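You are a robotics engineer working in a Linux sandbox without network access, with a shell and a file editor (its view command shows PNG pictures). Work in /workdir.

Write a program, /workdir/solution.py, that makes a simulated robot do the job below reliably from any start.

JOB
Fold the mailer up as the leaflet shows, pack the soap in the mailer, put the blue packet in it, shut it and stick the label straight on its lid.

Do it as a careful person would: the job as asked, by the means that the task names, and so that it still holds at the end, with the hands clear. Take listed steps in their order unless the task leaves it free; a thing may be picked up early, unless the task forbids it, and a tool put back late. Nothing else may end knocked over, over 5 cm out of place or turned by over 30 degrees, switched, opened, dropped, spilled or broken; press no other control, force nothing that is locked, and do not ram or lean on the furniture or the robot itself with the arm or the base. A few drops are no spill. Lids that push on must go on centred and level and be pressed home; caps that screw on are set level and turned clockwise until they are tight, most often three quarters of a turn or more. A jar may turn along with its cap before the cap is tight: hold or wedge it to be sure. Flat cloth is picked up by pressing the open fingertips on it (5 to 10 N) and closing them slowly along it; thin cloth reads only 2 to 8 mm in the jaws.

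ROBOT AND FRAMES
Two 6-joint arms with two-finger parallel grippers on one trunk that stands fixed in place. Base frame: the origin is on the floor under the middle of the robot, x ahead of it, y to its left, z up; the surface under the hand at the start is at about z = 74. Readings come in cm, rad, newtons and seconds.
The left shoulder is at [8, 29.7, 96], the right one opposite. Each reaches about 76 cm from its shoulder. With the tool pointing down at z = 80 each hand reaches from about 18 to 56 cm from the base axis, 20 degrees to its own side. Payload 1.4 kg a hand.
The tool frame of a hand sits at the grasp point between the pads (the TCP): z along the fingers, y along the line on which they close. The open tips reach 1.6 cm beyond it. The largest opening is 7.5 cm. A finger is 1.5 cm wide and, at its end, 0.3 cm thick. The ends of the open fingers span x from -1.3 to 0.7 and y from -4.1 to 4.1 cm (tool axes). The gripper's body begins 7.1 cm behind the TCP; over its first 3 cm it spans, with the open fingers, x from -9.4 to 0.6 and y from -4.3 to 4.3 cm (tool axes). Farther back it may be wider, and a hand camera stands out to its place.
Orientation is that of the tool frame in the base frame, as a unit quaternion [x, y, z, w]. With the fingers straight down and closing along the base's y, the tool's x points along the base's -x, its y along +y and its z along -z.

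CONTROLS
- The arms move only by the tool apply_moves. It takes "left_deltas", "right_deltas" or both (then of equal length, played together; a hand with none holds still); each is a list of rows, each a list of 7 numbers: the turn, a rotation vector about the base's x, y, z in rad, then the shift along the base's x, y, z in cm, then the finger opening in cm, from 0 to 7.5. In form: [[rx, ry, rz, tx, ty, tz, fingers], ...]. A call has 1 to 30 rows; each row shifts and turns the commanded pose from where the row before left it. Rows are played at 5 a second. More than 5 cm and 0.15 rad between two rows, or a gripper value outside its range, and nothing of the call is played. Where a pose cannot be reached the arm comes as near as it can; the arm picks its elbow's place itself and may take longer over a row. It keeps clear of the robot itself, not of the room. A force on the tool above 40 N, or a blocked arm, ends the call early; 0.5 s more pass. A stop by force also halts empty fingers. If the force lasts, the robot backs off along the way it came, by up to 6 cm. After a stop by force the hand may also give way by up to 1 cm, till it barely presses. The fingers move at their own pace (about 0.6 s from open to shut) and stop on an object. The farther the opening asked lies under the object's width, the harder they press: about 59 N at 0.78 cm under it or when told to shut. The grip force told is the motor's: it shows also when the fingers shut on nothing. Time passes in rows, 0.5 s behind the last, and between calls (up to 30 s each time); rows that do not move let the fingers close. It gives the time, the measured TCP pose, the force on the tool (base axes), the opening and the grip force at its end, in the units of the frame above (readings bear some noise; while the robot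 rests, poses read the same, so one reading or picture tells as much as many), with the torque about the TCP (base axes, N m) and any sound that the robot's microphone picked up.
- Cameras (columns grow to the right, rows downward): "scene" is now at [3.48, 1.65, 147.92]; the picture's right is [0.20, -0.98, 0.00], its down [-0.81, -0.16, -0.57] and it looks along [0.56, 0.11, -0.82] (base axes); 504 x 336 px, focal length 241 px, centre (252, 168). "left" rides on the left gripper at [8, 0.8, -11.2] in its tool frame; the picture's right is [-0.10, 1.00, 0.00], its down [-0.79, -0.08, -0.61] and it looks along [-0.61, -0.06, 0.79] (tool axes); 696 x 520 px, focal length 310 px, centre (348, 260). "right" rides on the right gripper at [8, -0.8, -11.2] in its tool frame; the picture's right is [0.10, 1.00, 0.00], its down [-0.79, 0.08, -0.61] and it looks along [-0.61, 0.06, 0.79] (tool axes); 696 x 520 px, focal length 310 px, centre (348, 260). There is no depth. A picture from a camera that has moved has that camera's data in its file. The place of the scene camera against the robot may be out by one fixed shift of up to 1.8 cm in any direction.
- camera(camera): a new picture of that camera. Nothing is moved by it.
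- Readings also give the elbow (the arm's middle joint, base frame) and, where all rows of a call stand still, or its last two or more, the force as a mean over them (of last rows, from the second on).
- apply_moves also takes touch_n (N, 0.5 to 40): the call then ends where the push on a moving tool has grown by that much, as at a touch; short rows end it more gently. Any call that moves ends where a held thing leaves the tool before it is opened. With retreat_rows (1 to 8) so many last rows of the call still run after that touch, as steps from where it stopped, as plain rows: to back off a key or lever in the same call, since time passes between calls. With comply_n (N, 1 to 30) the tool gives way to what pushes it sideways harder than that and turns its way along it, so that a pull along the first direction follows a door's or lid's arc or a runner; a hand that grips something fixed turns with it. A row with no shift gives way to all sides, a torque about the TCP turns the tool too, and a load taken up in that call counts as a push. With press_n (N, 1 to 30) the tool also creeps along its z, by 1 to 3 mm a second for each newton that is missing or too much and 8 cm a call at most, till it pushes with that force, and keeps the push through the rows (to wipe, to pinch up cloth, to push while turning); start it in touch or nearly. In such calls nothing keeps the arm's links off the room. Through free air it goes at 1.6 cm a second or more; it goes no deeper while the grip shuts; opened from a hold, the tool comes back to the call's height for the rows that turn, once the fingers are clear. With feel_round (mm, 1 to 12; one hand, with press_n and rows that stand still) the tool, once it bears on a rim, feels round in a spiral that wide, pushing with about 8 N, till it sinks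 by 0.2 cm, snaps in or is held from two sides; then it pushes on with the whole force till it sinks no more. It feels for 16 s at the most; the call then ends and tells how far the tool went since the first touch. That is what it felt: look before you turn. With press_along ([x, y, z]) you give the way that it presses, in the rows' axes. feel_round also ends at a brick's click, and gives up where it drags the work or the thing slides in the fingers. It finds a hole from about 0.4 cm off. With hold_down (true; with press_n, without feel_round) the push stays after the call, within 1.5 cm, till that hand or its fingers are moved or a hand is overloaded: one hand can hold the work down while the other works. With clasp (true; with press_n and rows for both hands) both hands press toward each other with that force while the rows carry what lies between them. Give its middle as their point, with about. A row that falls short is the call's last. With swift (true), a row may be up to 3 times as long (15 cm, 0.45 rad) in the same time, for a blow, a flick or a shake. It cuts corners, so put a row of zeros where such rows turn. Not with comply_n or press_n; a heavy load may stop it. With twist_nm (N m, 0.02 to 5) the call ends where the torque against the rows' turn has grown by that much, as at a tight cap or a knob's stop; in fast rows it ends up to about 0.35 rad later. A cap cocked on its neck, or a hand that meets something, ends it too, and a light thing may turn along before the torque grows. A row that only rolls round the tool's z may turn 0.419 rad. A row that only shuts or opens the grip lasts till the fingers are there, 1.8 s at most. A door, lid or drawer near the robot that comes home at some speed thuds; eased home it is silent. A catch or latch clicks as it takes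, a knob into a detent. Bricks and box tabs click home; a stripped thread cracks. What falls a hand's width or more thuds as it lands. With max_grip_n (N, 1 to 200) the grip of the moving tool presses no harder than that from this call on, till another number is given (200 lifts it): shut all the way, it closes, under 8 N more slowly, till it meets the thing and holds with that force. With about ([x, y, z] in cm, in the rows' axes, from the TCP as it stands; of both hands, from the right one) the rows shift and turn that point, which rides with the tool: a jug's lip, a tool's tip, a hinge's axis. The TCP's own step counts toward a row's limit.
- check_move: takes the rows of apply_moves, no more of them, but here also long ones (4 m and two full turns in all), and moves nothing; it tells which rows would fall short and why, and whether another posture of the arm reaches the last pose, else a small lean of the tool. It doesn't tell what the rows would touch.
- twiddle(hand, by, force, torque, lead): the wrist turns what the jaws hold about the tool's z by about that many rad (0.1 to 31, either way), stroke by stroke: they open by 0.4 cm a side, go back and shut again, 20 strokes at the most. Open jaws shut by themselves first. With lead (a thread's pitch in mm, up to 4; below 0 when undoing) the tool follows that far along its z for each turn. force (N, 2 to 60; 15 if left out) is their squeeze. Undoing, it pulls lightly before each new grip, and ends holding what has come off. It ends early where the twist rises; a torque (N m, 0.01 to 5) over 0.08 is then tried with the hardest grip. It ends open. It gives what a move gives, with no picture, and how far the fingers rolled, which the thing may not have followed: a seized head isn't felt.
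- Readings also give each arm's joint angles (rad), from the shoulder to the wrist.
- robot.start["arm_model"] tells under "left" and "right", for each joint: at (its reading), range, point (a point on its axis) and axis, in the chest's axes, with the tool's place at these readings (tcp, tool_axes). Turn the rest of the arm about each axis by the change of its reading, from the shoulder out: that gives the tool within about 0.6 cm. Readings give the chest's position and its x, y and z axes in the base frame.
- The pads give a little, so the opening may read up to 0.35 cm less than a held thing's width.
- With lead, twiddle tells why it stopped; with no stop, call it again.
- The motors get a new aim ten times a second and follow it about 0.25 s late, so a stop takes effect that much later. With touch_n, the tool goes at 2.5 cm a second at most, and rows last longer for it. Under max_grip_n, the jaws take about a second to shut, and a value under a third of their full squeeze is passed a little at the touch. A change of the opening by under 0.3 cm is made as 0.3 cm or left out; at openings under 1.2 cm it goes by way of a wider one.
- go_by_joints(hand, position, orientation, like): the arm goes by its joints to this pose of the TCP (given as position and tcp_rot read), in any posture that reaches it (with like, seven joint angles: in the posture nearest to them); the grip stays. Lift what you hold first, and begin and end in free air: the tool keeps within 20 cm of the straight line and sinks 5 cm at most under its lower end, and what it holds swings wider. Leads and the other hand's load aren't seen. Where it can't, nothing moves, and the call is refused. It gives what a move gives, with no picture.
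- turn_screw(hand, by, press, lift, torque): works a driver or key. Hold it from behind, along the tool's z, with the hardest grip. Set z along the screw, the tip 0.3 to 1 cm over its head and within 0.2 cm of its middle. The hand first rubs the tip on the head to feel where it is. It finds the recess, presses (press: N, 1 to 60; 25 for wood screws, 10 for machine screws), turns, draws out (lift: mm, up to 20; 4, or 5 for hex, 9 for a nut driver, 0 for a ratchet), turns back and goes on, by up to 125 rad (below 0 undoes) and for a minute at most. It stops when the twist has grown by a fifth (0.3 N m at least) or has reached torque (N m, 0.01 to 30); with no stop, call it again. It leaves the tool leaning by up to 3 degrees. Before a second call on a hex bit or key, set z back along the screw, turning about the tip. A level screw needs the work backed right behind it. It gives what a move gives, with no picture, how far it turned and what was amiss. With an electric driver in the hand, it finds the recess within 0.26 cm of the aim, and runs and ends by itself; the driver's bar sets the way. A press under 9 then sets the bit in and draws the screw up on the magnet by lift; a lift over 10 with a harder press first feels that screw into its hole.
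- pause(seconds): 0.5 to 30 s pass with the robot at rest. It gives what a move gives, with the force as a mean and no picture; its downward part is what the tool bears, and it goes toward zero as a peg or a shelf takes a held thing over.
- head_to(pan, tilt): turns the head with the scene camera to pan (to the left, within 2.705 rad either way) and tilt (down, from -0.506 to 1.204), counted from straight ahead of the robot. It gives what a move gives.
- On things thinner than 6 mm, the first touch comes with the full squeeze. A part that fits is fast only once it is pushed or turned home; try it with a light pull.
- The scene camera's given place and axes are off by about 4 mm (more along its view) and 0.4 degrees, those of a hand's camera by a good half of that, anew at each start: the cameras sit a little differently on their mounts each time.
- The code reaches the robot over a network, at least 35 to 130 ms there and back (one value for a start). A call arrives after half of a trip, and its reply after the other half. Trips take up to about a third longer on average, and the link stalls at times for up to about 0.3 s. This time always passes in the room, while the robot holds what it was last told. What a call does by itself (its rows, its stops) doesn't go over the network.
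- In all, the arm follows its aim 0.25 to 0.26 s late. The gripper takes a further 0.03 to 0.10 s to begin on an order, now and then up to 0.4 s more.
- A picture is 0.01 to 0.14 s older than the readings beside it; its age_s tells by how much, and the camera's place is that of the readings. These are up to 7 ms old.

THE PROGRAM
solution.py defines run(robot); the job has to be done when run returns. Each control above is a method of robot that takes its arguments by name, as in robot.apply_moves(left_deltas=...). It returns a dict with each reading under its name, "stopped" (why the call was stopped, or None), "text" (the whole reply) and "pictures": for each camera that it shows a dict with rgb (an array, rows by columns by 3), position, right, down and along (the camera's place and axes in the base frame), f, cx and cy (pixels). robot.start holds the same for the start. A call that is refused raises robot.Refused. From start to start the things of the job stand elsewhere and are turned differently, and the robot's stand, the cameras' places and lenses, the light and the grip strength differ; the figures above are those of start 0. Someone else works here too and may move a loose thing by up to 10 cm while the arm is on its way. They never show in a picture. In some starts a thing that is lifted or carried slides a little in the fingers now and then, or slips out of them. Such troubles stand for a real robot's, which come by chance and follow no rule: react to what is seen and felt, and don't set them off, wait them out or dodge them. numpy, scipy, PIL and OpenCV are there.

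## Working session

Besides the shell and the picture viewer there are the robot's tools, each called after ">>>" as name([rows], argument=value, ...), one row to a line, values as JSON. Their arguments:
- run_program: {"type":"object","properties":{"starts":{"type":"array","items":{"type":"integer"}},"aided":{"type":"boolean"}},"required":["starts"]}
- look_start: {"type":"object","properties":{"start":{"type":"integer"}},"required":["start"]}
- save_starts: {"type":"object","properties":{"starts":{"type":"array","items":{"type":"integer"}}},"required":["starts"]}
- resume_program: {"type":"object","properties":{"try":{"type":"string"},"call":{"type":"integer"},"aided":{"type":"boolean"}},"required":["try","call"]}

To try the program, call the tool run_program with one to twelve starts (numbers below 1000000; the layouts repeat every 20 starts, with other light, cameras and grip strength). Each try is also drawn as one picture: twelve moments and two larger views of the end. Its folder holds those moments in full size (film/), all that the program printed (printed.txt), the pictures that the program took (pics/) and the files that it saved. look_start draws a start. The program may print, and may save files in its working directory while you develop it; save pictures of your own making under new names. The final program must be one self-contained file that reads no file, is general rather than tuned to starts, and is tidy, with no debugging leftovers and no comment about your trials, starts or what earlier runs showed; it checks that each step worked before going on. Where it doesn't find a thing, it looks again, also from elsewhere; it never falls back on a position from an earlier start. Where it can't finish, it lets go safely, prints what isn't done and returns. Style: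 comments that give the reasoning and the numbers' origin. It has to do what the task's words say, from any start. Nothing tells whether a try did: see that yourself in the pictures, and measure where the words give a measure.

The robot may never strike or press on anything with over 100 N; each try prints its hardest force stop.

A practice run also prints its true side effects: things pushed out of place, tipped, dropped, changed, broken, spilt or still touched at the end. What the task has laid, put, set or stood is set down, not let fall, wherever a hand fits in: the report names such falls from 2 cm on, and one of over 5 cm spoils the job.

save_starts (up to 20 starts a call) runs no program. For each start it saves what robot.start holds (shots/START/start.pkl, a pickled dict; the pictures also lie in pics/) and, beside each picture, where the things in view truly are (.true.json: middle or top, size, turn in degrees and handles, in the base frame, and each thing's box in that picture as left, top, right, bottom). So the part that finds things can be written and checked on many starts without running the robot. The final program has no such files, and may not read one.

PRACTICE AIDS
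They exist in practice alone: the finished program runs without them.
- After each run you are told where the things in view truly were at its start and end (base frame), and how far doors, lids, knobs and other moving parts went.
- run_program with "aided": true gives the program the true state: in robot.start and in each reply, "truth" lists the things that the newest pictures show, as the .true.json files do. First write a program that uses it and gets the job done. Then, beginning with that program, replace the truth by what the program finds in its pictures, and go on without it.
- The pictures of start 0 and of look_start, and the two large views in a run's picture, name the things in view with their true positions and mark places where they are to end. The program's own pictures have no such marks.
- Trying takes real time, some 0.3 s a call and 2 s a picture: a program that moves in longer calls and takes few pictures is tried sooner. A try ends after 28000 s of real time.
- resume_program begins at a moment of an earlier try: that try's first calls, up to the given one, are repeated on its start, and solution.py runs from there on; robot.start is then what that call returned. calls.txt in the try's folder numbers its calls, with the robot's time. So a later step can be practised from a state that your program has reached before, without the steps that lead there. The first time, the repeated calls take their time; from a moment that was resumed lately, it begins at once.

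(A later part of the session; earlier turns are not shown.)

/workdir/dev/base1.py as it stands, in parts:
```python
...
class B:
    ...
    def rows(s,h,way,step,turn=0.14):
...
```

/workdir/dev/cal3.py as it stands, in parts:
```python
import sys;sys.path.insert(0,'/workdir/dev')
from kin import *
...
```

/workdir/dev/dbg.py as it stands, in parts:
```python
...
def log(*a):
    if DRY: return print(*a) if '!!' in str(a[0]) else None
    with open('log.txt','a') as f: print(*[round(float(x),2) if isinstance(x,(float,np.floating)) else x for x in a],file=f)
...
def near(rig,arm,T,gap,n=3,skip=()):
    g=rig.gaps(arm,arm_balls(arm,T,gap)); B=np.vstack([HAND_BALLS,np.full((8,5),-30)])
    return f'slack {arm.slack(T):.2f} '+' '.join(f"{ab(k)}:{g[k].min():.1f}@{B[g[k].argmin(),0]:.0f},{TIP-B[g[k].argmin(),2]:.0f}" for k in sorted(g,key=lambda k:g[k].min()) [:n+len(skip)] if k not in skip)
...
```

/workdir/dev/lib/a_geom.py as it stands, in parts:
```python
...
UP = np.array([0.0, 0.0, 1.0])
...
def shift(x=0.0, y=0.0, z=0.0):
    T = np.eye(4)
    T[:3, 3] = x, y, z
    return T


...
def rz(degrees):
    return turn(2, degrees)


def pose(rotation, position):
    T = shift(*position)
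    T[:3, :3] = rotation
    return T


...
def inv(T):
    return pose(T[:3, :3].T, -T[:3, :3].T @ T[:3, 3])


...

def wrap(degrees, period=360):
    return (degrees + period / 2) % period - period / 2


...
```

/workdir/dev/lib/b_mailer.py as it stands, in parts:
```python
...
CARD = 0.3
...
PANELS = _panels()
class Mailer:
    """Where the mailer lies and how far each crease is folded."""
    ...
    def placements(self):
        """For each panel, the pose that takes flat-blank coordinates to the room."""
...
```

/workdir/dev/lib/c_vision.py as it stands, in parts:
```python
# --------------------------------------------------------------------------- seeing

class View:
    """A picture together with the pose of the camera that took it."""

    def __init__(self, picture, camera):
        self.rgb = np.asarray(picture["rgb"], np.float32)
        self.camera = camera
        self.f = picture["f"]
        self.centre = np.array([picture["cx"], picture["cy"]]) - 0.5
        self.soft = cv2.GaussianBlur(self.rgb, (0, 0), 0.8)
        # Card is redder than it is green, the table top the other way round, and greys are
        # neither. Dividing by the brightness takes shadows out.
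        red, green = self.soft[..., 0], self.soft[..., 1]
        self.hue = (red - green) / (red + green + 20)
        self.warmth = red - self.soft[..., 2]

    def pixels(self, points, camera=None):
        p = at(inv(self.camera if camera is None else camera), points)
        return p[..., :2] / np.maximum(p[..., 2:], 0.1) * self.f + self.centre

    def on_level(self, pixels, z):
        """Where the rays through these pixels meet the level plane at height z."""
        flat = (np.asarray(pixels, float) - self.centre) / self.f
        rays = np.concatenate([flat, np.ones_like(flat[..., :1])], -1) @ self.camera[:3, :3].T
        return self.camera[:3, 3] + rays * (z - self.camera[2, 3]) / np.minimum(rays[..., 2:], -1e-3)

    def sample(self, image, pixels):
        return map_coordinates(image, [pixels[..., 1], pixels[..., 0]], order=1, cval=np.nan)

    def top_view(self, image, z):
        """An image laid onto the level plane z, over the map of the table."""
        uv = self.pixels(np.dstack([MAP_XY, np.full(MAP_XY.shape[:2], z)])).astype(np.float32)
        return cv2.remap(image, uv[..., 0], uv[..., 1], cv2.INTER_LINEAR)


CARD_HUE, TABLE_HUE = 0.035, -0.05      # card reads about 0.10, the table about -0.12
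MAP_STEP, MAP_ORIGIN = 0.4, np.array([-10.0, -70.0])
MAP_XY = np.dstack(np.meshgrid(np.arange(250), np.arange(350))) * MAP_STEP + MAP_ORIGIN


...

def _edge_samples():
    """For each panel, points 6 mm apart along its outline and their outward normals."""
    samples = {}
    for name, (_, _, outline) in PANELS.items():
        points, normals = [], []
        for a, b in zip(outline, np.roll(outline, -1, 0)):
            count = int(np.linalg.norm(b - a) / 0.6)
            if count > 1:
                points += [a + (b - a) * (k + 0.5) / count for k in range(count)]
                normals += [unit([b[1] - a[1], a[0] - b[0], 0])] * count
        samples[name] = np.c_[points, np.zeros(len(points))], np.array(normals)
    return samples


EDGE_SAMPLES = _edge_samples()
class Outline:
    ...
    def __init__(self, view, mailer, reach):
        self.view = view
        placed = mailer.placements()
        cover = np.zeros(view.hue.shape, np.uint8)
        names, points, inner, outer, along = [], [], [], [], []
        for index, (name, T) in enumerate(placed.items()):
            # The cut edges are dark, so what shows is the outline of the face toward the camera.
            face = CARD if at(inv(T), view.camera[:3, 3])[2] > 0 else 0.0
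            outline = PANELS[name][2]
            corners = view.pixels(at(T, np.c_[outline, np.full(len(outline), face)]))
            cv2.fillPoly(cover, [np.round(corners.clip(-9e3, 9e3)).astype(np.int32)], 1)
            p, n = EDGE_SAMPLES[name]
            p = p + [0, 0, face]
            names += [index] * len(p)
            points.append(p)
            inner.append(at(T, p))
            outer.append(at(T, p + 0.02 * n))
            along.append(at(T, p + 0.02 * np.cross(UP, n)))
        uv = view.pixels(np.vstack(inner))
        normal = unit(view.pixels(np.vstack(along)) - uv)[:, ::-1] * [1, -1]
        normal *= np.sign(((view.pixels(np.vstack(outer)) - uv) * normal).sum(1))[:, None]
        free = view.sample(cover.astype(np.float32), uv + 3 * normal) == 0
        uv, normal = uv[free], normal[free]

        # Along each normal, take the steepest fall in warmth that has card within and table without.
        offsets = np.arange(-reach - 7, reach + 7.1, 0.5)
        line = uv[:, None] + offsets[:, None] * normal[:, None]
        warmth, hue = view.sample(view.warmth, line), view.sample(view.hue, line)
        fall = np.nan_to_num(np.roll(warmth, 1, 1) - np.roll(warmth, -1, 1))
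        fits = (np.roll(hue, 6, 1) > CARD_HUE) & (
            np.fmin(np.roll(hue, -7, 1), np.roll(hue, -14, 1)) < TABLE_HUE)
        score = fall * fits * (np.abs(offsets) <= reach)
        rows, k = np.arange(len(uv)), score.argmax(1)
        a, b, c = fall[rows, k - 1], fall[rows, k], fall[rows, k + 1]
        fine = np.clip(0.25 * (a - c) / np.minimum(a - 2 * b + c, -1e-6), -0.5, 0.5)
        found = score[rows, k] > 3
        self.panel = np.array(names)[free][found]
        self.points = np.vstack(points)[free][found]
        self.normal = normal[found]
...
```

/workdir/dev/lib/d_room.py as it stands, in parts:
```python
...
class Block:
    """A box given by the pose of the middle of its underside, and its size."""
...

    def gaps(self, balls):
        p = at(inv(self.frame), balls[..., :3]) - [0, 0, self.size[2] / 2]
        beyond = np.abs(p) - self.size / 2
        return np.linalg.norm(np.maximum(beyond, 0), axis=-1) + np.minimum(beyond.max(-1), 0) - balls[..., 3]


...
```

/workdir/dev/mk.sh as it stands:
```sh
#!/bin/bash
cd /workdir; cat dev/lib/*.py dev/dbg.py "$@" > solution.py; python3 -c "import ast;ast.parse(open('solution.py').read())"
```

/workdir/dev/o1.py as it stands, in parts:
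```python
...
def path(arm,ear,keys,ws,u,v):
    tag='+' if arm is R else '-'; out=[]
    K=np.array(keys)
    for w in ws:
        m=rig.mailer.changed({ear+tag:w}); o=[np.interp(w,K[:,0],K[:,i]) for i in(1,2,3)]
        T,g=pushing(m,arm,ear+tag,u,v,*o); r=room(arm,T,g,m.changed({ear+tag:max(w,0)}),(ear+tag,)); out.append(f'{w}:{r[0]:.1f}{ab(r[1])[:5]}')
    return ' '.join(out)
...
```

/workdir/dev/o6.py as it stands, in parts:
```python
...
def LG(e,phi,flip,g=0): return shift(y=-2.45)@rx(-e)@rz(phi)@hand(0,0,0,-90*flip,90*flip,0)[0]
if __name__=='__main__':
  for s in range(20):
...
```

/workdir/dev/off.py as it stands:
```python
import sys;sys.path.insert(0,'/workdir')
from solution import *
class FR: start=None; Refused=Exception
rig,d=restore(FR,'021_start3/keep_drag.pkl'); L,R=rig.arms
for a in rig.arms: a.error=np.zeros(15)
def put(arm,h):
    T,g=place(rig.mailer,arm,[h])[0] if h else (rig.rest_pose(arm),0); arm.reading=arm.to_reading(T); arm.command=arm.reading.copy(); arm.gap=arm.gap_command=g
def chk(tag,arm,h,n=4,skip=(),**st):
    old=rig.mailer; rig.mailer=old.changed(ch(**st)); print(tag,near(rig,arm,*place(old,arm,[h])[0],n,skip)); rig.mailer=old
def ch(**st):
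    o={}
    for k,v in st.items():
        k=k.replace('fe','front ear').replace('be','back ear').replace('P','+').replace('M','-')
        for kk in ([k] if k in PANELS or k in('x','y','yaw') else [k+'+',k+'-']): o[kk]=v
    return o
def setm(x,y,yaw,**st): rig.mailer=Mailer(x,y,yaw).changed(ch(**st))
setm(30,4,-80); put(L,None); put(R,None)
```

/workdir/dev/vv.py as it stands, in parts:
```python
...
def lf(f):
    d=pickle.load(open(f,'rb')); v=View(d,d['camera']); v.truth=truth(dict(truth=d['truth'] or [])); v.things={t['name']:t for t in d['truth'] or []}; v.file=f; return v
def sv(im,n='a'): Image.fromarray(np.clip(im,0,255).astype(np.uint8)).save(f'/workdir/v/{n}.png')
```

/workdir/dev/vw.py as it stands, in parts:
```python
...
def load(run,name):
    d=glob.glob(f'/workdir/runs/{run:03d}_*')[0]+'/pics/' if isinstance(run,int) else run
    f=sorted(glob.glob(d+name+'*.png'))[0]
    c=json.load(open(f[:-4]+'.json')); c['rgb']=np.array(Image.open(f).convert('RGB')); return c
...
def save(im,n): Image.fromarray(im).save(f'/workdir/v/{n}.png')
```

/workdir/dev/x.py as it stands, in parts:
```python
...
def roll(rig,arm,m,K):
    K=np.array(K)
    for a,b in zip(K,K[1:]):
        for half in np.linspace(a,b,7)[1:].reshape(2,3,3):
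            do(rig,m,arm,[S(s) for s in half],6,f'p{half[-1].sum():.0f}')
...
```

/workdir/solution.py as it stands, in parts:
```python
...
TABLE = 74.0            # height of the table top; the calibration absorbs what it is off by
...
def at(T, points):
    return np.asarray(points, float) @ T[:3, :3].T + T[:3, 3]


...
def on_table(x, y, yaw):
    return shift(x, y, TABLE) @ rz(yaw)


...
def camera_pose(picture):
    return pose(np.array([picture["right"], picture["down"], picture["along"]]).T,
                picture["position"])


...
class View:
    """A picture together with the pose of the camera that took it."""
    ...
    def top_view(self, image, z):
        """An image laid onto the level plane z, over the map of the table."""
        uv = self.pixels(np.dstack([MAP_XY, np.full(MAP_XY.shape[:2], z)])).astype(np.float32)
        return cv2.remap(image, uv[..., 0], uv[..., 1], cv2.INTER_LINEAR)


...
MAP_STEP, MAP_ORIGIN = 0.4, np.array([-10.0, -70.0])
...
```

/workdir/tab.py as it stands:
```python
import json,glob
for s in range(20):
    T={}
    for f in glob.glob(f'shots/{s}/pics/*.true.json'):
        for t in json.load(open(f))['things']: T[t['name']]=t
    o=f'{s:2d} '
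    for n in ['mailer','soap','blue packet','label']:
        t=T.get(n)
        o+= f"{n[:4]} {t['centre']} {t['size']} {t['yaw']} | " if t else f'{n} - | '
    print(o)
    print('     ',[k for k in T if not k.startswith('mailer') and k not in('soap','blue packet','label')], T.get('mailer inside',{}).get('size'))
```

View /workdir/v/s.png

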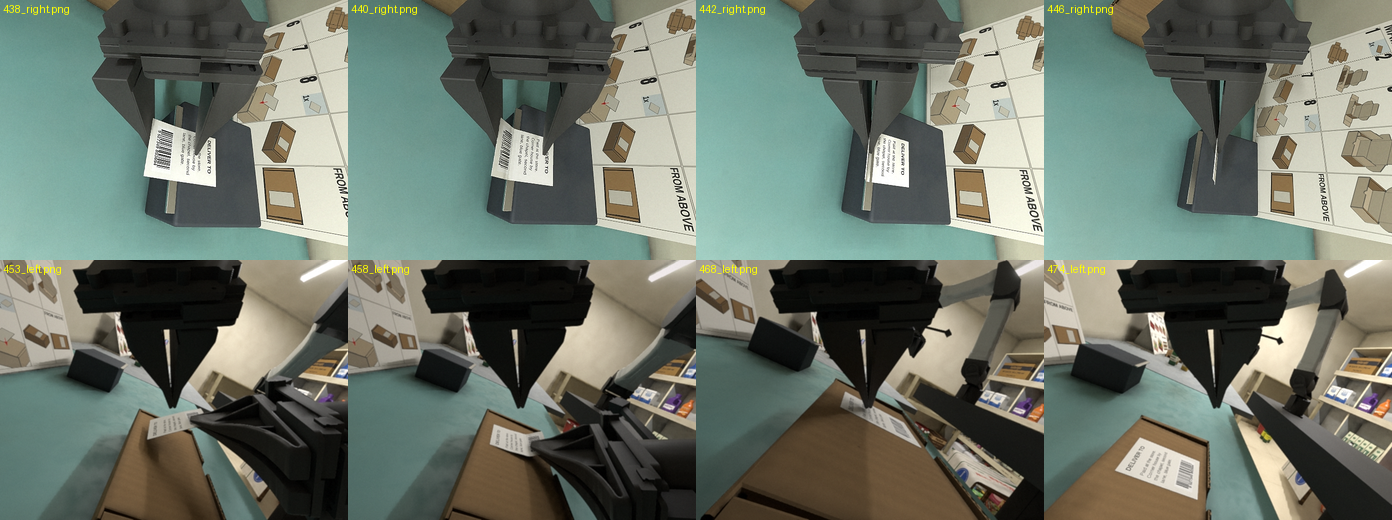

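```bash
cd /workdir; python3 tab.py; cat dev/e_walls.py | head -16; sed -n 1,8p dev/o6.py; cat dev/vv.py
```

```text
 0 mail [51.2, 6.8, 74.1] [18.6, 10.3, 0.3] 37.0 | soap [44.0, 39.6, 74.9] [8.5, 5.2, 1.9] 64.0 | blue [59.2, 44.9, 74.8] [6.0, 4.2, 1.7] 0.0 | labe [54.4, -24.5, 81.5] [5.0, 7.5, 0.0] -110.0 | 
      [] [14.2, 7.6]
 1 mail [39.9, 10.6, 74.1] [18.6, 10.3, 0.3] 81.0 | soap [35.4, 48.7, 74.9] [8.5, 5.2, 1.9] 86.0 | blue [31.9, 33.8, 74.8] [6.0, 4.2, 1.7] 36.0 | labe [34.0, -24.0, 81.5] [5.0, 7.5, 0.0] -110.0 | 
      ['label feeder', 'bottle cap'] [14.2, 7.6]
 2 mail [33.8, 5.0, 74.1] [18.6, 10.3, 0.3] -72.0 | soap [31.0, 49.6, 74.9] [8.5, 5.2, 1.9] 72.0 | blue [49.9, 28.8, 74.8] [6.0, 4.2, 1.7] -59.0 | labe [52.2, -25.3, 81.5] [5.0, 7.5, 0.0] -88.0 | 
      [] [14.2, 7.6]
 3 mail [37.1, 0.1, 74.1] [18.6, 10.3, 0.3] -84.0 | soap [57.1, 25.3, 74.9] [8.5, 5.2, 1.9] -99.0 | blue [35.8, 36.7, 74.8] [6.0, 4.2, 1.7] -66.0 | labe [54.3, -26.1, 81.5] [5.0, 7.5, 0.0] -86.0 | 
      [] [14.2, 7.6]
 4 mail [41.8, 13.7, 74.1] [18.6, 10.3, 0.3] -76.0 | soap [52.6, 47.2, 74.9] [8.5, 5.2, 1.9] 104.0 | blue [52.7, 35.8, 74.8] [6.0, 4.2, 1.7] -166.0 | labe [41.8, -21.0, 81.5] [5.0, 7.5, 0.0] -69.0 | 
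      ['label feeder'] [14.2, 7.6]
 5 mail [51.5, 0.7, 74.1] [18.6, 10.3, 0.3] 112.0 | soap [45.6, 39.4, 74.9] [8.5, 5.2, 1.9] -132.0 | blue [36.3, 23.8, 74.8] [6.0, 4.2, 1.7] -73.0 | labe [49.3, -33.8, 81.5] [5.0, 7.5, 0.0] -103.0 | 
      [] [14.2, 7.6]
 6 mail [41.2, -10.7, 74.1] [18.6, 10.3, 0.3] 129.0 | soap [40.1, 23.2, 74.9] [8.5, 5.2, 1.9] -146.0 | blue [48.3, 36.2, 74.8] [6.0, 4.2, 1.7] -116.0 | labe [56.8, -36.5, 81.5] [5.0, 7.5, 0.0] -128.0 | 
      [] [14.2, 7.6]
 7 mail [39.9, -0.3, 74.2] [18.6, 10.3, 0.3] -70.0 | soap [32.6, 39.2, 74.9] [8.5, 5.2, 1.9] -1.0 | blue [68.9, 31.7, 74.8] [6.0, 4.2, 1.7] -19.0 | labe [52.2, -21.8, 81.5] [5.0, 7.5, 0.0] -82.0 | 
      ['bottle cap'] [14.2, 7.6]
 8 mail [33.2, -1.6, 74.1] [18.6, 10.3, 0.3] 135.0 | soap [35.6, 38.7, 74.9] [8.5, 5.2, 1.9] -123.0 | blue [47.4, 26.3, 74.8] [6.0, 4.2, 1.7] -37.0 | labe [39.8, -30.1, 81.5] [5.0, 7.5, 0.0] -97.0 | 
      [] [14.2, 7.6]
 9 mail [33.5, -1.5, 74.1] [18.6, 10.3, 0.3] -135.0 | soap [43.5, 25.7, 74.9] [8.5, 5.2, 1.9] -119.0 | blue [27.2, 27.4, 74.8] [6.0, 4.2, 1.7] -166.0 | labe [45.2, -34.3, 81.5] [5.0, 7.5, 0.0] -74.0 | 
      [] [14.2, 7.6]
10 mail [27.3, -8.6, 74.1] [18.6, 10.3, 0.3] -91.0 | soap [46.9, 10.6, 74.9] [8.5, 5.2, 1.9] 84.0 | blue [37.5, 18.0, 74.8] [6.0, 4.2, 1.7] -68.0 | labe [44.8, -46.1, 81.5] [5.0, 7.5, 0.0] -84.0 | 
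      ['folded red t-shirt'] [14.2, 7.6]
11 mail [41.8, -10.1, 74.1] [18.6, 10.3, 0.3] -33.0 | soap [51.7, 29.8, 74.9] [8.5, 5.2, 1.9] 121.0 | blue [29.4, 7.4, 74.8] [6.0, 4.2, 1.7] 67.0 | labe [36.6, -40.2, 81.5] [5.0, 7.5, 0.0] -60.0 | 
      ['label feeder'] [14.2, 7.6]
12 mail [48.4, -17.4, 74.1] [18.6, 10.3, 0.3] -16.0 | soap [32.8, 33.6, 74.9] [8.5, 5.2, 1.9] -144.0 | blue [30.4, 2.0, 74.8] [6.0, 4.2, 1.7] -117.0 | labe [53.7, -37.1, 81.5] [5.0, 7.5, 0.0] -79.0 | 
      [] [14.2, 7.6]
13 mail [37.9, 12.6, 74.1] [18.6, 10.3, 0.3] -71.0 | soap [28.6, 44.7, 74.9] [8.5, 5.2, 1.9] -161.0 | blue [45.7, 39.8, 74.8] [6.0, 4.2, 1.7] -179.0 | labe [32.6, -28.8, 81.5] [5.0, 7.5, 0.0] -79.0 | 
      [] [14.2, 7.6]
14 mail [38.5, 2.7, 74.1] [18.6, 10.3, 0.3] -78.0 | soap [32.8, 30.0, 74.9] [8.5, 5.2, 1.9] 158.0 | blue [51.0, 23.3, 74.8] [6.0, 4.2, 1.7] 52.0 | labe [46.1, -30.4, 81.5] [5.0, 7.5, 0.0] -126.0 | 
      [] [14.2, 7.6]
15 mail [32.3, -1.2, 74.1] [18.6, 10.3, 0.3] -81.0 | soap [47.5, 18.2, 74.9] [8.5, 5.2, 1.9] -152.0 | blue [36.8, 23.0, 74.8] [6.0, 4.2, 1.7] 12.0 | labe [42.2, -24.4, 81.5] [5.0, 7.5, 0.0] -114.0 | 
      [] [14.2, 7.6]
16 mail [40.5, -1.2, 74.1] [18.6, 10.3, 0.3] 103.0 | soap [33.6, 25.2, 74.9] [8.5, 5.2, 1.9] 144.0 | blue [44.2, 38.6, 74.8] [6.0, 4.2, 1.7] 23.0 | labe [31.6, -42.2, 81.5] [5.0, 7.5, 0.0] -96.0 | 
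      [] [14.2, 7.6]
17 mail [29.0, 12.3, 74.1] [18.6, 10.3, 0.3] -71.0 | soap [48.9, 42.1, 74.9] [8.5, 5.2, 1.9] -27.0 | blue [38.9, 35.6, 74.8] [6.0, 4.2, 1.7] -82.0 | labe [36.7, -18.0, 81.5] [5.0, 7.5, 0.0] -58.0 | 
      ['label feeder'] [14.2, 7.6]
18 mail [35.2, -0.6, 74.1] [18.6, 10.3, 0.3] -115.0 | soap [28.8, 42.2, 74.9] [8.5, 5.2, 1.9] 43.0 | blue [44.0, 27.0, 74.8] [6.0, 4.2, 1.7] 45.0 | labe [40.4, -26.1, 81.5] [5.0, 7.5, 0.0] -108.0 | 
      ['label feeder', 'bottle cap'] [14.2, 7.6]
19 mail [37.3, -0.4, 74.1] [18.6, 10.3, 0.3] -142.0 | soap [53.5, 24.1, 74.9] [8.5, 5.2, 1.9] 136.0 | blue [31.6, 21.1, 74.8] [6.0, 4.2, 1.7] 125.0 | labe [33.5, -31.4, 81.5] [5.0, 7.5, 0.0] -70.0 | 
      ['label feeder'] [14.2, 7.6]
def run(robot):
    rig,d=restore(robot,'021_start3/keep_drag.pkl'); L,R=rig.arms; m=tm(rig); blocks3(rig)
    for a in rig.arms: unhold(rig,a)
    drag(rig,(33.5,5,-60),(9.5,5))
    for _ in range(3):
        m=tm(rig)
        H=flift(rig,L,shift(7.72,22.9),'tuck','back',(10,25,34),lambda w:hold(rig,R,[(3,0.5),(5,0)],w,[dict(back=65)],7,30)); ex(rig,back=24)
        U=lambda d,z,w=0: H(d+1,z+1.09,w,42,12+0.4*w,TOE,0,1.5)
        do(rig,m,L,[U(1.5,1),U(1,.15),U(-1.3,.15)],6,'in'); log(under(rig,L,'tuck',1))
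        do(rig,m,L,[U(-1.3,.15,w) for w in range(10,71,10)],7,'up'); log(under(rig,L,'tuck',1))
        do(rig,m,L,[U(-1.3,.15,w) for w in (58,46,34,22)]+[U(1.5,0,22),U(3,0,28)],6,'down')
        if tm(rig)['back']>8: break
    need(rig,back=12); m=tm(rig); b=m['back']
    unhold(rig,R,6); keep(rig,'lid')
    def G(d,gap): T,g=hand(*arc(6,5.15,15.55,b,-1),90,-20,15,gap,0,-1,d); return shift(y=-.3)@T,g
    to(rig,R,G(-2,5))
from off import *
import json,glob
def things(s):
    o={}
    for f in glob.glob(f'/workdir/shots/{s}/pics/*.true.json'):
        d=json.load(open(f)); d=d if isinstance(d,list) else [v for v in d.values() if isinstance(v,list)][0]
        for t in d: o[t['name']]=t
    return o
import sys;sys.path.insert(0,'/workdir')
from solution import *
import glob
from PIL import Image
def lv(run,n,start=''):
    f=sorted(glob.glob(f'/workdir/runs/{run:03d}_*{start}/view_{n:03d}*' if isinstance(n,int) else f'/workdir/runs/{run:03d}_*{start}/view_*{n}.pkl'))[0]
    return lf(f)
def lf(f):
    d=pickle.load(open(f,'rb')); v=View(d,d['camera']); v.truth=truth(dict(truth=d['truth'] or [])); v.things={t['name']:t for t in d['truth'] or []}; v.file=f; return v
def sv(im,n='a'): Image.fromarray(np.clip(im,0,255).astype(np.uint8)).save(f'/workdir/v/{n}.png')
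```

```bash
cd /workdir; cat > dev/lay.py <<'E'
import sys;sys.path.insert(0,'/workdir'); sys.path.insert(0,'/workdir/dev')
from solution import *
import json,glob,pickle
from PIL import Image
def things(s):
    o={}
    for f in glob.glob(f'/workdir/shots/{s}/pics/*.true.json'):
        for t in json.load(open(f))['things']: o[t['name']]=t
    return o
def scene(s):
    p=pickle.load(open(f'/workdir/shots/{s}/start.pkl','rb'))['pictures']['scene']; return View(p,camera_pose(p))
if __name__=='__main__':
    ims=[]; names={}
    for s in range(20):
        v=scene(s); im=v.top_view(v.rgb,TABLE).astype(np.uint8).copy()
        def P(p): return np.round((np.array(p)[...,:2]-MAP_ORIGIN)/MAP_STEP).astype(np.int32)
        for n,t in things(s).items():
            if not n.startswith('mailer') and 'size' in t:
                names.setdefault(n,t['size']); c=at(on_table(*t['centre'][:2],t.get('yaw',0)),np.array([[1,1,0],[-1,1,0],[-1,-1,0],[1,-1,0]])*t['size']/2); cv2.polylines(im,[P(c)],True,(255,255,0),1)
        cv2.circle(im,tuple(map(int,P([39,4]))),3,(255,0,255),-1)
        im=np.ascontiguousarray(im.transpose(1,0,2)[::-1,::-1][20:200,10:330]); cv2.putText(im,str(s),(2,14),0,.5,(255,255,255),2); ims.append(im)
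    print(names)
    Image.fromarray(np.vstack([np.hstack(ims[k:k+4]) for k in range(0,20,4)])).save('/workdir/v/s.png')
E
python3 dev/lay.py
```

```text
{'soap': [8.5, 5.2, 1.9], 'blue packet': [6.0, 4.2, 1.7], 'label': [5.0, 7.5, 0.0], 'label feeder': [12.0, 11.8, 7.5], 'bottle cap': [2.9, 2.9, 2.2], 'folded red t-shirt': [18.9, 22.9, 2.1]}
```

View /workdir/v/s.png

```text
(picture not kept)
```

```bash
cd /workdir; cat > dev/t1.py <<'E'
from lay import *
from vv import lf,sv
def bal(v):
    l=np.log(v.soft+4); a,b=l[...,0]-l[...,1],l[...,2]-l[...,1]
    t=(a<-0.15)&(np.abs(b)<0.25)&(v.soft[...,1]>40)
    return np.median(v.soft[t],0)
for s in range(0,20):
    v=scene(s); T=things(s); tb=bal(v); m=T['mailer']; F=on_table(*m['centre'][:2],m['yaw'])
    pts=at(F,np.c_[np.random.uniform(-8,8,200),np.random.uniform(-9,20,200),np.zeros(200)]); uv=v.pixels(pts).astype(int); c=v.soft[uv[:,1],uv[:,0]]; c=np.median(c[(c[:,0]>1.15*c[:,1])&(c[:,0]>60)],0)
    if s%2==0 or s in(5,17): print(s,tb.round(),c.round(),np.log(tb[[0,2]]/tb[1]).round(2),(np.log(c[[0,2]]/c[1])-np.log(tb[[0,2]]/tb[1])).round(2))
fs=sorted(glob.glob('/workdir/runs/046_start3/view_2[5-7]*.pkl')); print([f[-9:-6] for f in fs])
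ims=[cv2.resize(lf(f).rgb,(348,260)) for f in fs]; ims+=[ims[0]*0]*(-len(ims)%4)
sv(np.vstack([np.hstack(ims[k:k+4]) for k in range(0,len(ims),4)]),'s')
E
cd dev; python3 t1.py
```

```text
0 [ 77. 108. 103.] [108.  92.  67.] [-0.34 -0.05] [ 0.5  -0.27]
2 [72. 91. 76.] [105.  82.  53.] [-0.24 -0.18] [ 0.49 -0.26]
4 [69. 92. 87.] [97. 77. 55.] [-0.28 -0.05] [ 0.51 -0.28]
5 [100. 130. 118.] [157. 124.  87.] [-0.26 -0.09] [ 0.5  -0.26]
6 [ 78. 105. 100.] [128. 107.  79.] [-0.3  -0.05] [ 0.48 -0.24]
8 [ 88. 114. 105.] [134. 106.  75.] [-0.27 -0.09] [ 0.5  -0.27]
10 [ 82. 101.  85.] [123.  94.  61.] [-0.22 -0.17] [ 0.49 -0.26]
12 [ 87. 111. 103.] [135. 106.  76.] [-0.25 -0.08] [ 0.49 -0.25]
14 [ 82. 110.  98.] [115.  96.  66.] [-0.3  -0.11] [ 0.48 -0.26]
16 [ 81. 111. 107.] [120. 101.  76.] [-0.32 -0.03] [ 0.49 -0.25]
17 [ 81. 102.  90.] [136. 107.  73.] [-0.23 -0.12] [ 0.47 -0.25]
18 [ 85. 114. 106.] [129. 107.  76.] [-0.3  -0.08] [ 0.49 -0.26]
['250', '254', '256', '261', '263', '267', '269', '274']
```

View /workdir/v/s.png

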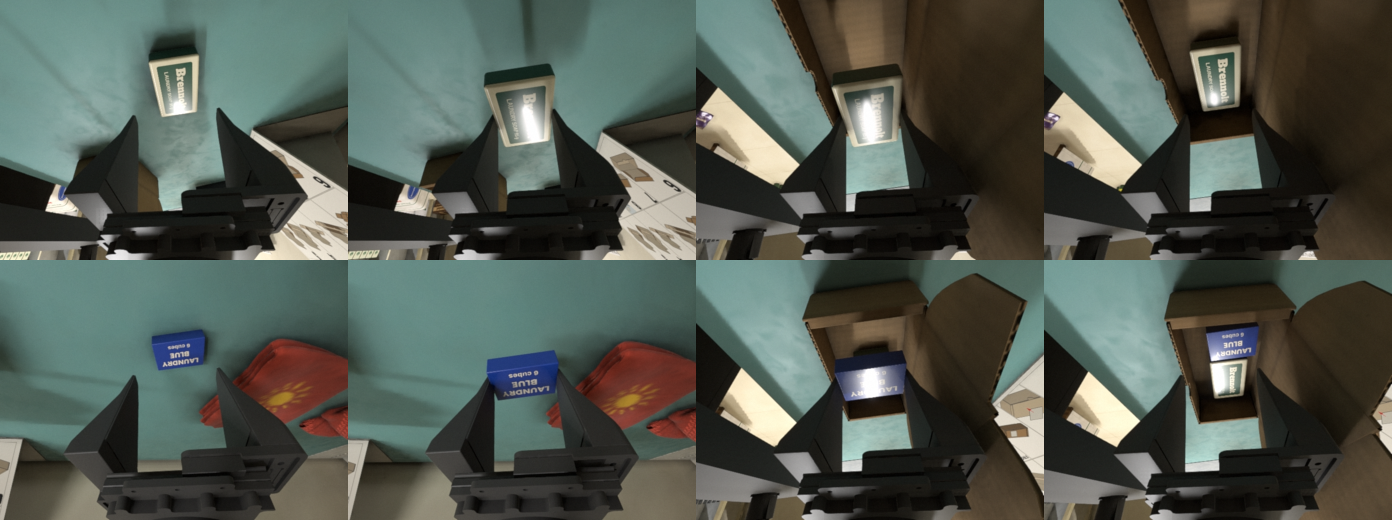

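```bash
cd /workdir; cp -r dev/lib dev/lib_054; python3 - <<'E'
s=open('dev/lib/c_vision.py').read()
a=s.index('def _edge_samples')
head='''# --------------------------------------------------------------------------- seeing

class Grid:
    """Square cells on a level plane; x runs along the columns and y along the rows."""

    def __init__(self, middle, half, step):
        self.step = step
        self.origin = np.asarray(middle[:2], float) - half
        self.xy = np.dstack(np.meshgrid(*(np.arange(0, 2 * h, step) for h in half))) + self.origin

    def cells(self, points):
        return np.round((np.asarray(points)[..., :2] - self.origin) / self.step).astype(np.int32)

    def draw(self, *outlines):
        image = np.zeros(self.xy.shape[:2], np.float32)
        for outline in outlines:
            corners = (np.asarray(outline)[:, :2] - self.origin) / self.step
            cv2.fillPoly(image, [np.round(16 * corners).astype(np.int32)], 1.0, shift=4)
        return image


TABLE_MAP = Grid((45, 5), (45, 75), 0.4)


class View:
    """A picture, the pose of the camera that took it, and its pixels sorted by colour."""

    def __init__(self, picture, camera):
        self.rgb = np.asarray(picture["rgb"], np.float32)
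        self.camera = camera
        self.f = picture["f"]
        self.centre = np.array([picture["cx"], picture["cy"]]) - 0.5
        soft = cv2.GaussianBlur(self.rgb, (0, 0), 0.7)
        self.warmth = soft[..., 0] - soft[..., 2]
        # Colours are log ratios to green, which takes out shade, counted from those of the teal
        # table top, which takes out the camera's cast. As (red, blue), card then reads about
        # (0.49, -0.26), greys (0.3, 0), the soap's cream (0.33, -0.1) and the packet (0, 0.7).
        red, green, blue = np.moveaxis(np.log(soft + 3), 2, 0)
        red, blue = red - green, blue - green
        teal = (red < -0.15) & (np.abs(blue + 0.09) < 0.2) & (soft[..., 1] > 35)
        zero = [np.median(c[teal]) for c in (red, green, blue)] if teal.mean() > 0.02 else (-0.28, 4.7, -0.09)
        red, self.light, blue = red - zero[0], green - zero[1], blue - zero[2]
        self.table = (red < 0.14) & (np.abs(blue) < 0.2) & (soft[..., 1] > 14)
        self.card = (0.88 * red - 0.47 * blue > 0.44) & (blue < -0.12) & (red < 0.95)
        self.blue = (blue > 0.3) & (soft[..., 2] > 35)
        plain = ~(self.table | self.card | self.blue) & (red < 0.7)
        self.dark = plain & (self.light < -0.25)
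        self.pale = plain & ~self.dark

    def pixels(self, points, camera=None):
        p = at(inv(self.camera if camera is None else camera), points)
        return p[..., :2] / np.maximum(p[..., 2:], 0.1) * self.f + self.centre

    def shows(self, point):
        return bool(np.all(np.abs(self.pixels(point) - self.centre) < self.centre))

    def on_level(self, pixels, z):
        """Where the rays through these pixels meet the level plane at height z."""
        flat = (np.asarray(pixels, float) - self.centre) / self.f
        rays = np.concatenate([flat, np.ones_like(flat[..., :1])], -1) @ self.camera[:3, :3].T
        return self.camera[:3, 3] + rays * (z - self.camera[2, 3]) / np.minimum(rays[..., 2:], -1e-3)

    def top_view(self, image, grid, z):
        """An image of this view, laid onto the grid at height z."""
        uv = self.pixels(np.dstack([grid.xy, np.full(grid.xy.shape[:2], z)])).astype(np.float32)
        return cv2.remap(image.astype(np.float32), uv[..., 0], uv[..., 1], cv2.INTER_LINEAR)

    def cover(self, mailer):
        """The pixels that the mailer would cover if nothing stood before it."""
        cover = np.zeros(self.card.shape, np.uint8)
        for name, T in mailer.placements().items():
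            corners = self.pixels(at(T, facing(PANELS[name][2], T, self.camera)))
            cv2.fillPoly(cover, [np.round(16 * corners.clip(-2e3, 2e3)).astype(np.int32)], 1, shift=4)
        return cover


def facing(points, placement, camera):
    """A panel's points, on its face toward the camera: the cut edges are dark and don't show."""
    above = (camera[:3, 3] - placement[:3, 3]) @ placement[:3, 2] > 0
    return np.c_[points[:, :2], np.full(len(points), CARD * above)]


def sample(image, pixels):
    return map_coordinates(image.astype(np.float32), [pixels[..., 1], pixels[..., 0]], order=1, cval=np.nan)


def rectangle(size, grow=0.0):
    return np.array([[1, 1, 0], [-1, 1, 0], [-1, -1, 0], [1, -1, 0]]) * (np.array([*size[:2], 0]) / 2 + grow)


def match(votes, grid, pattern, yaws):
    """Where a square pattern of +1 and -1, turned about its middle, agrees best with the votes.

    Returns the agreement (1 at best) and (x, y, yaw).
    """
    pattern = pattern / np.where(pattern > 0, 2 * pattern[pattern > 0].sum(), -2 * pattern[pattern < 0].sum())
    half = len(pattern) // 2
    votes = cv2.copyMakeBorder(votes, half, half, half, half, cv2.BORDER_CONSTANT, value=0)
    found = []
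    for yaw in yaws:
        turned = cv2.warpAffine(pattern.astype(np.float32),
                                cv2.getRotationMatrix2D((half, half), -float(yaw), 1), pattern.shape)
        _, score, _, cell = cv2.minMaxLoc(cv2.matchTemplate(votes, turned, cv2.TM_CCORR))
        found.append((score, (*(grid.origin + grid.step * np.array(cell)), yaw)))
    return max(found)


def stencil(radius, step):
    """A grid for drawing a pattern, with a cell at its very middle."""
    return Grid((0, 0), [step * np.ceil(radius / step)] * 2, step)


def find_blank(view):
    """Match the flat blank's shape to the card-coloured part of a top view."""
    votes = view.top_view(1.0 * view.card - view.table, TABLE_MAP, TABLE + CARD)
    shape = stencil(29, TABLE_MAP.step).draw(*(outline for _, _, outline in PANELS.values()))
    band = np.ones((11, 11))            # only 2 cm to either side of the outline count
    score, place = match(votes, TABLE_MAP, 2 * shape - cv2.erode(shape, band) - cv2.dilate(shape, band),
                         range(-180, 180, 3))
    return Mailer(*place) if score > 0.45 else None


'''
s=head+s[a:]
a=s.index('        placed = mailer.placements()\n        cover'); b=s.index('            names += [index]')
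s=s[:a]+'''        names, points, inner, outer, along = [], [], [], [], []
        for index, (name, T) in enumerate(mailer.placements().items()):
            p, n = EDGE_SAMPLES[name]
            p = facing(p, T, view.camera)
'''+s[b:]
s=s.replace("view.sample(cover.astype(np.float32), uv + 3 * normal)","sample(view.cover(mailer), uv + 3 * normal)")
s=s.replace("warmth, hue = view.sample(view.warmth, line), view.sample(view.hue, line)","warmth, card, table = (sample(image, line) for image in (view.warmth, view.card, view.table))")
s=s.replace('''        fits = (np.roll(hue, 6, 1) > CARD_HUE) & (
            np.fmin(np.roll(hue, -7, 1), np.roll(hue, -14, 1)) < TABLE_HUE)''','''        fits = (np.roll(card, 6, 1) > 0.5) & (np.fmax(np.roll(table, -7, 1), np.roll(table, -14, 1)) > 0.5)''')
open('dev/lib/c_vision.py','w').write(s)
E
cat > dev/lib/d_things.py <<'E'
# --------------------------------------------------------------------------- the other things
# Sizes as measured in top views.

SIZES = {"soap": (8.5, 5.2, 1.9), "packet": (6.0, 4.2, 1.7), "feeder": (12.0, 11.8, 7.5)}
LABEL = (5.0, 7.5)
FEEDER_FROM_LABEL = shift(y=4.56)       # the label's barcode end juts out 2.4 cm over the feeder


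def rim_pattern(size, step, within, without):
    """+1 on a strip inside a rectangle's edge, -1 on a strip outside it."""
    grid = stencil(np.hypot(*size[:2]) / 2 + 1.5 * without, step)
    inner, edge, outer = (grid.draw(rectangle(size, grow - step / 2)) for grow in (-within, 0, without))
    return 2 * edge - inner - outer


def find_rectangle(top_view, size, grid, yaws):
    """Match a rectangle to the votes that top_view(grid) gives: roughly first, then finely."""
    _, (x, y, yaw) = match(top_view(grid), grid, rim_pattern(size, grid.step, 0.7, 1.2), yaws)
    grid = Grid((x, y), (7.5, 7.5), 0.07)
    score, place = match(top_view(grid), grid, rim_pattern(size, grid.step, 0.45, 0.6), yaw + np.arange(-7, 7.1, 0.5))
    return score, on_table(*place)


def find_goods(view, name, grid=TABLE_MAP, base=0.0, skip=()):
    """The pose of the soap or the packet, lying at the given height over the table, or None.

    skip holds blocks whose tops must not be taken for it.
    """
    top = TABLE + base + SIZES[name][2]
    # Print and glare on the packet are pale, so pale counts as packet where blue is next to it.
    span = 2 * int(1.5 * view.f / (view.camera[2, 3] - top)) + 1
    bluish = cv2.blur(view.blue.astype(np.float32), (span, span)) > 0.04
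    mask = (view.blue | view.pale & bluish if name == "packet" else view.pale & ~bluish).astype(np.uint8)
    for block in skip:
        cv2.fillConvexPoly(mask, cv2.convexHull(view.pixels(block.corners()).clip(-9e3, 9e3).astype(np.int32)), 0)

    def votes(grid):
        seen = view.top_view(mask, grid, top)
        if name == "packet":        # its sides are blue too; only its footprint is covered at both heights
            seen = np.minimum(seen, view.top_view(mask, grid, TABLE + base))
        return 2 * seen - 1

    score, place = find_rectangle(votes, SIZES[name], grid, range(0, 180, 6))
    view.score = score
    return shift(z=base) @ place if score > 0.55 else None


def find_feeder(view):
    """The label's rough pose: the middle of a white patch on the edge of a dark square."""
    votes = view.top_view(1.0 * (view.pale & (view.light > 0.2)) - view.dark, TABLE_MAP, TABLE + SIZES["feeder"][2])
    grid = stencil(13, TABLE_MAP.step)
    label, top = grid.draw(rectangle(LABEL, -0.3)), grid.draw(at(FEEDER_FROM_LABEL, rectangle(SIZES["feeder"], -0.3)))
    score, place = match(votes, TABLE_MAP, label - top * (1 - label), range(-180, 180, 6))
    view.score = score
    return on_table(*place) if score > 0.55 else None


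def find_label(view, near, height):
    """The pose, at table height, of the label that lies at the given height near a known pose."""
    def votes(grid):
        # It is the brightest thing about: split halfway between it and what lies round it.
        light = view.top_view(np.exp(view.light) * ~(view.table | view.card), grid, TABLE + height)
        return np.clip(4 * light / max(np.percentile(light, 98), 1.0) - 2.6, -1, 1)

    score, place = find_rectangle(votes, LABEL, Grid(near[:2, 3], (10, 10), 0.2), yaw_of(near) + np.arange(-30, 31, 5))
    view.score = score
    return place if score > 0.5 else None


def table_outline(view):
    """The outline of the table top, as far as it is in view."""
    top = cv2.morphologyEx(view.top_view(view.table, TABLE_MAP, TABLE), cv2.MORPH_OPEN, np.ones((7, 7)))
    return cv2.convexHull(TABLE_MAP.xy[top > 0.5].astype(np.float32))[:, 0]


def find_clutter(view, mailer, known):
    """Blocks round whatever else is on the table."""
    hidden = view.cover(mailer)
    for block in known:
        cv2.fillConvexPoly(hidden, cv2.convexHull(view.pixels(block.corners()).clip(-9e3, 9e3).astype(np.int32)), 1)
    other = view.top_view(~view.table & (cv2.dilate(hidden, np.ones((7, 7))) == 0), TABLE_MAP, TABLE)
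    other = cv2.morphologyEx(other * TABLE_MAP.draw(table_outline(view)), cv2.MORPH_OPEN, np.ones((7, 7)))
    count, parts = cv2.connectedComponents((other > 0.5).astype(np.uint8))
    pale = view.top_view(view.pale, TABLE_MAP, TABLE)
    blocks = []
    for part in range(1, count):
        hull = cv2.convexHull(TABLE_MAP.xy[parts == part].astype(np.float32))
        corners = cv2.approxPolyDP(hull, 0.6, True)[:, 0]
        # A tall thing's image leans away from the camera; its foot is the side toward the robot.
        foot = min(np.roll(corners, -1, 0) - corners, key=lambda side: side[1])
        turned = rz(np.degrees(np.arctan2(foot[1], foot[0])))
        p = hull[:, 0] @ turned[:2, :2]
        # The white leaflet stands 27 cm high; the rest is folded washing and the like.
        height = 27 if pale[parts == part].mean() > 0.5 and np.ptp(p[:, 0]) > 20 else 6
        blocks.append(Block(turned @ shift(*(p.min(0) + p.max(0)) / 2, TABLE), (*np.ptp(p, axis=0), height)))
    return blocks


E
python3 - <<'E'
s=open('/workdir/dev/lib/d_room.py').read()
s=s.replace('''    def gaps(self, balls):
        p = at(inv(self.frame)''','''    def corners(self):
        foot = rectangle(self.size)
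        return at(self.frame, np.vstack([foot, foot + self.size[2] * UP]))

    def gaps(self, balls):
        p = at(inv(self.frame)''')
open('/workdir/dev/lib/d_room.py','w').write(s)
s=open('/workdir/dev/lib/a_geom.py').read()
s=s.replace('''def wrap(''','''def yaw_of(T):
    return np.degrees(np.arctan2(T[1, 0], T[0, 0]))


def wrap(''')
open('/workdir/dev/lib/a_geom.py','w').write(s)
E
dev/mk.sh; cat > dev/t1.py <<'E'
from lay import *
from vv import lf,sv
def err(P,t,per=180,off=(0,0)): return 'None' if P is None else '%.1f,%.1f,%.0f'%(*(P[:2,3]-t['centre'][:2]-np.array(off)),wrap(yaw_of(P)-t['yaw'],per))
for s in range(0,20):
    v=scene(s); T=things(s); o=[]; t0=time.time()
    b=find_blank(v); o.append(err(b and b.frame,T['mailer'],360))
    P=find_feeder(v); o.append(f"F{v.score:.2f} "+err(P,T['label'],360)); sk=[]
    if P is not None: sk=[Block(P@FEEDER_FROM_LABEL,(14,18,7.5))]; P=find_label(v,P,7.5); o.append(f"L{v.score:.2f} "+err(P,T['label']))
    for n,k in(('soap','soap'),('packet','blue packet')): P=find_goods(v,n,skip=sk); o.append(f"{n[0]}{v.score:.2f} "+err(P,T[k]))
    print(s,*o,sep=' | ')
print(time.time()-t0)
for n,k,f,b in(('soap','soap',250,0),('packet','blue packet',263,0),('soap','soap',261,.3),('packet','blue packet',274,.3),('soap','soap',274,.3)):
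    v=lf(f'/workdir/runs/046_start3/view_{f}_a.pkl'); t=v.things[k]; P=find_goods(v,n,Grid(t['centre'],(16,16),.25),b); print(n,round(v.score,2),err(P,t,180,(.45,-.22)))
E
cd dev; python3 t1.py
```

```text
0 | -1.2,0.4,-1 | F0.84 -46.4,65.3,-82 | L0.39 None | s0.52 None | p0.02 None
1 | 0.9,-0.2,0 | F0.87 1.2,0.0,2 | L0.78 1.2,-0.2,0 | s0.62 0.5,-0.2,0 | p0.73 0.8,-0.1,-2
2 | 1.4,-0.6,0 | F0.87 10.2,28.5,-92 | L0.43 None | s0.59 1.8,-0.5,-0 | p0.37 None
3 | -0.3,-1.3,0 | F0.92 0.1,-1.5,2 | L0.72 -0.2,-1.8,-1 | s0.40 None | p0.76 -0.3,-0.6,-1
4 | -1.8,0.3,1 | F0.83 -33.4,61.8,-123 | L0.35 None | s0.55 None | p0.63 -2.0,0.4,-0
5 | 1.3,-0.7,-1 | F0.89 1.5,-1.0,1 | L0.73 1.4,-1.0,-0 | s0.61 -23.6,-73.1,41 | p0.75 1.6,-0.1,-2
6 | -0.8,0.7,0 | F0.84 -48.4,75.3,-70 | L0.30 None | s0.43 None | p0.43 None
7 | 0.9,-1.7,1 | F0.89 1.0,-1.4,4 | L0.69 1.1,-1.7,0 | s0.62 0.3,-1.5,1 | p0.02 None
8 | 0.4,-1.2,0 | F0.90 0.2,-1.1,1 | L0.75 0.2,-1.4,-1 | s0.59 0.2,-1.0,-0 | p0.53 None
9 | 0.9,1.1,0 | F0.85 0.8,1.5,8 | L0.62 0.7,1.1,-0 | s0.42 None | p0.72 0.9,1.3,1
10 | 1.5,-0.2,1 | F0.89 2.0,0.1,0 | L0.66 1.9,0.0,0 | s0.52 None | p0.53 None
11 | -1.4,1.7,0 | F0.90 -1.4,1.4,0 | L0.72 -1.3,1.1,0 | s0.50 None | p0.79 -1.3,1.7,0
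12 | -0.4,-0.6,1 | F0.80 -44.5,75.1,-149 | L0.35 None | s0.61 -0.1,-0.8,0 | p0.66 -0.2,-0.7,-0
13 | 0.1,1.0,2 | F0.88 -0.2,1.2,7 | L0.72 -0.1,1.1,0 | s0.57 -0.1,1.1,1 | p0.68 0.2,1.3,-1
14 | -0.9,0.9,0 | F0.87 -0.5,0.8,0 | L0.74 -0.6,0.6,0 | s0.58 -1.3,1.0,-0 | p0.10 None
15 | -1.9,-0.4,0 | F0.84 -33.8,64.0,-78 | L0.35 None | s0.38 None | p0.74 -1.7,-0.1,0
16 | -0.1,1.2,-1 | F0.84 -20.4,83.0,-114 | L0.35 None | s0.72 -0.1,1.0,0 | p0.62 -0.2,1.0,-1
17 | -0.2,1.3,-1 | F0.90 -0.3,2.0,4 | L0.75 -0.3,1.7,0 | s0.50 None | p0.64 -0.2,1.3,-1
18 | 2.4,0.6,-2 | F0.88 2.4,0.5,0 | L0.73 2.3,0.1,-0 | s0.56 2.2,0.3,0 | p0.73 2.5,0.4,-2
19 | -0.9,-0.4,-2 | F0.89 -1.1,-0.2,4 | L0.65 -1.2,-0.7,-1 | s0.42 None | p0.70 -1.0,-0.0,-1
0.48816847801208496
soap 0.83 -0.0,0.3,-0
packet 0.84 -0.2,0.4,-0
soap 0.61 0.0,-0.4,-1
packet 0.63 -0.1,-1.2,-1
soap 0.5 None
```

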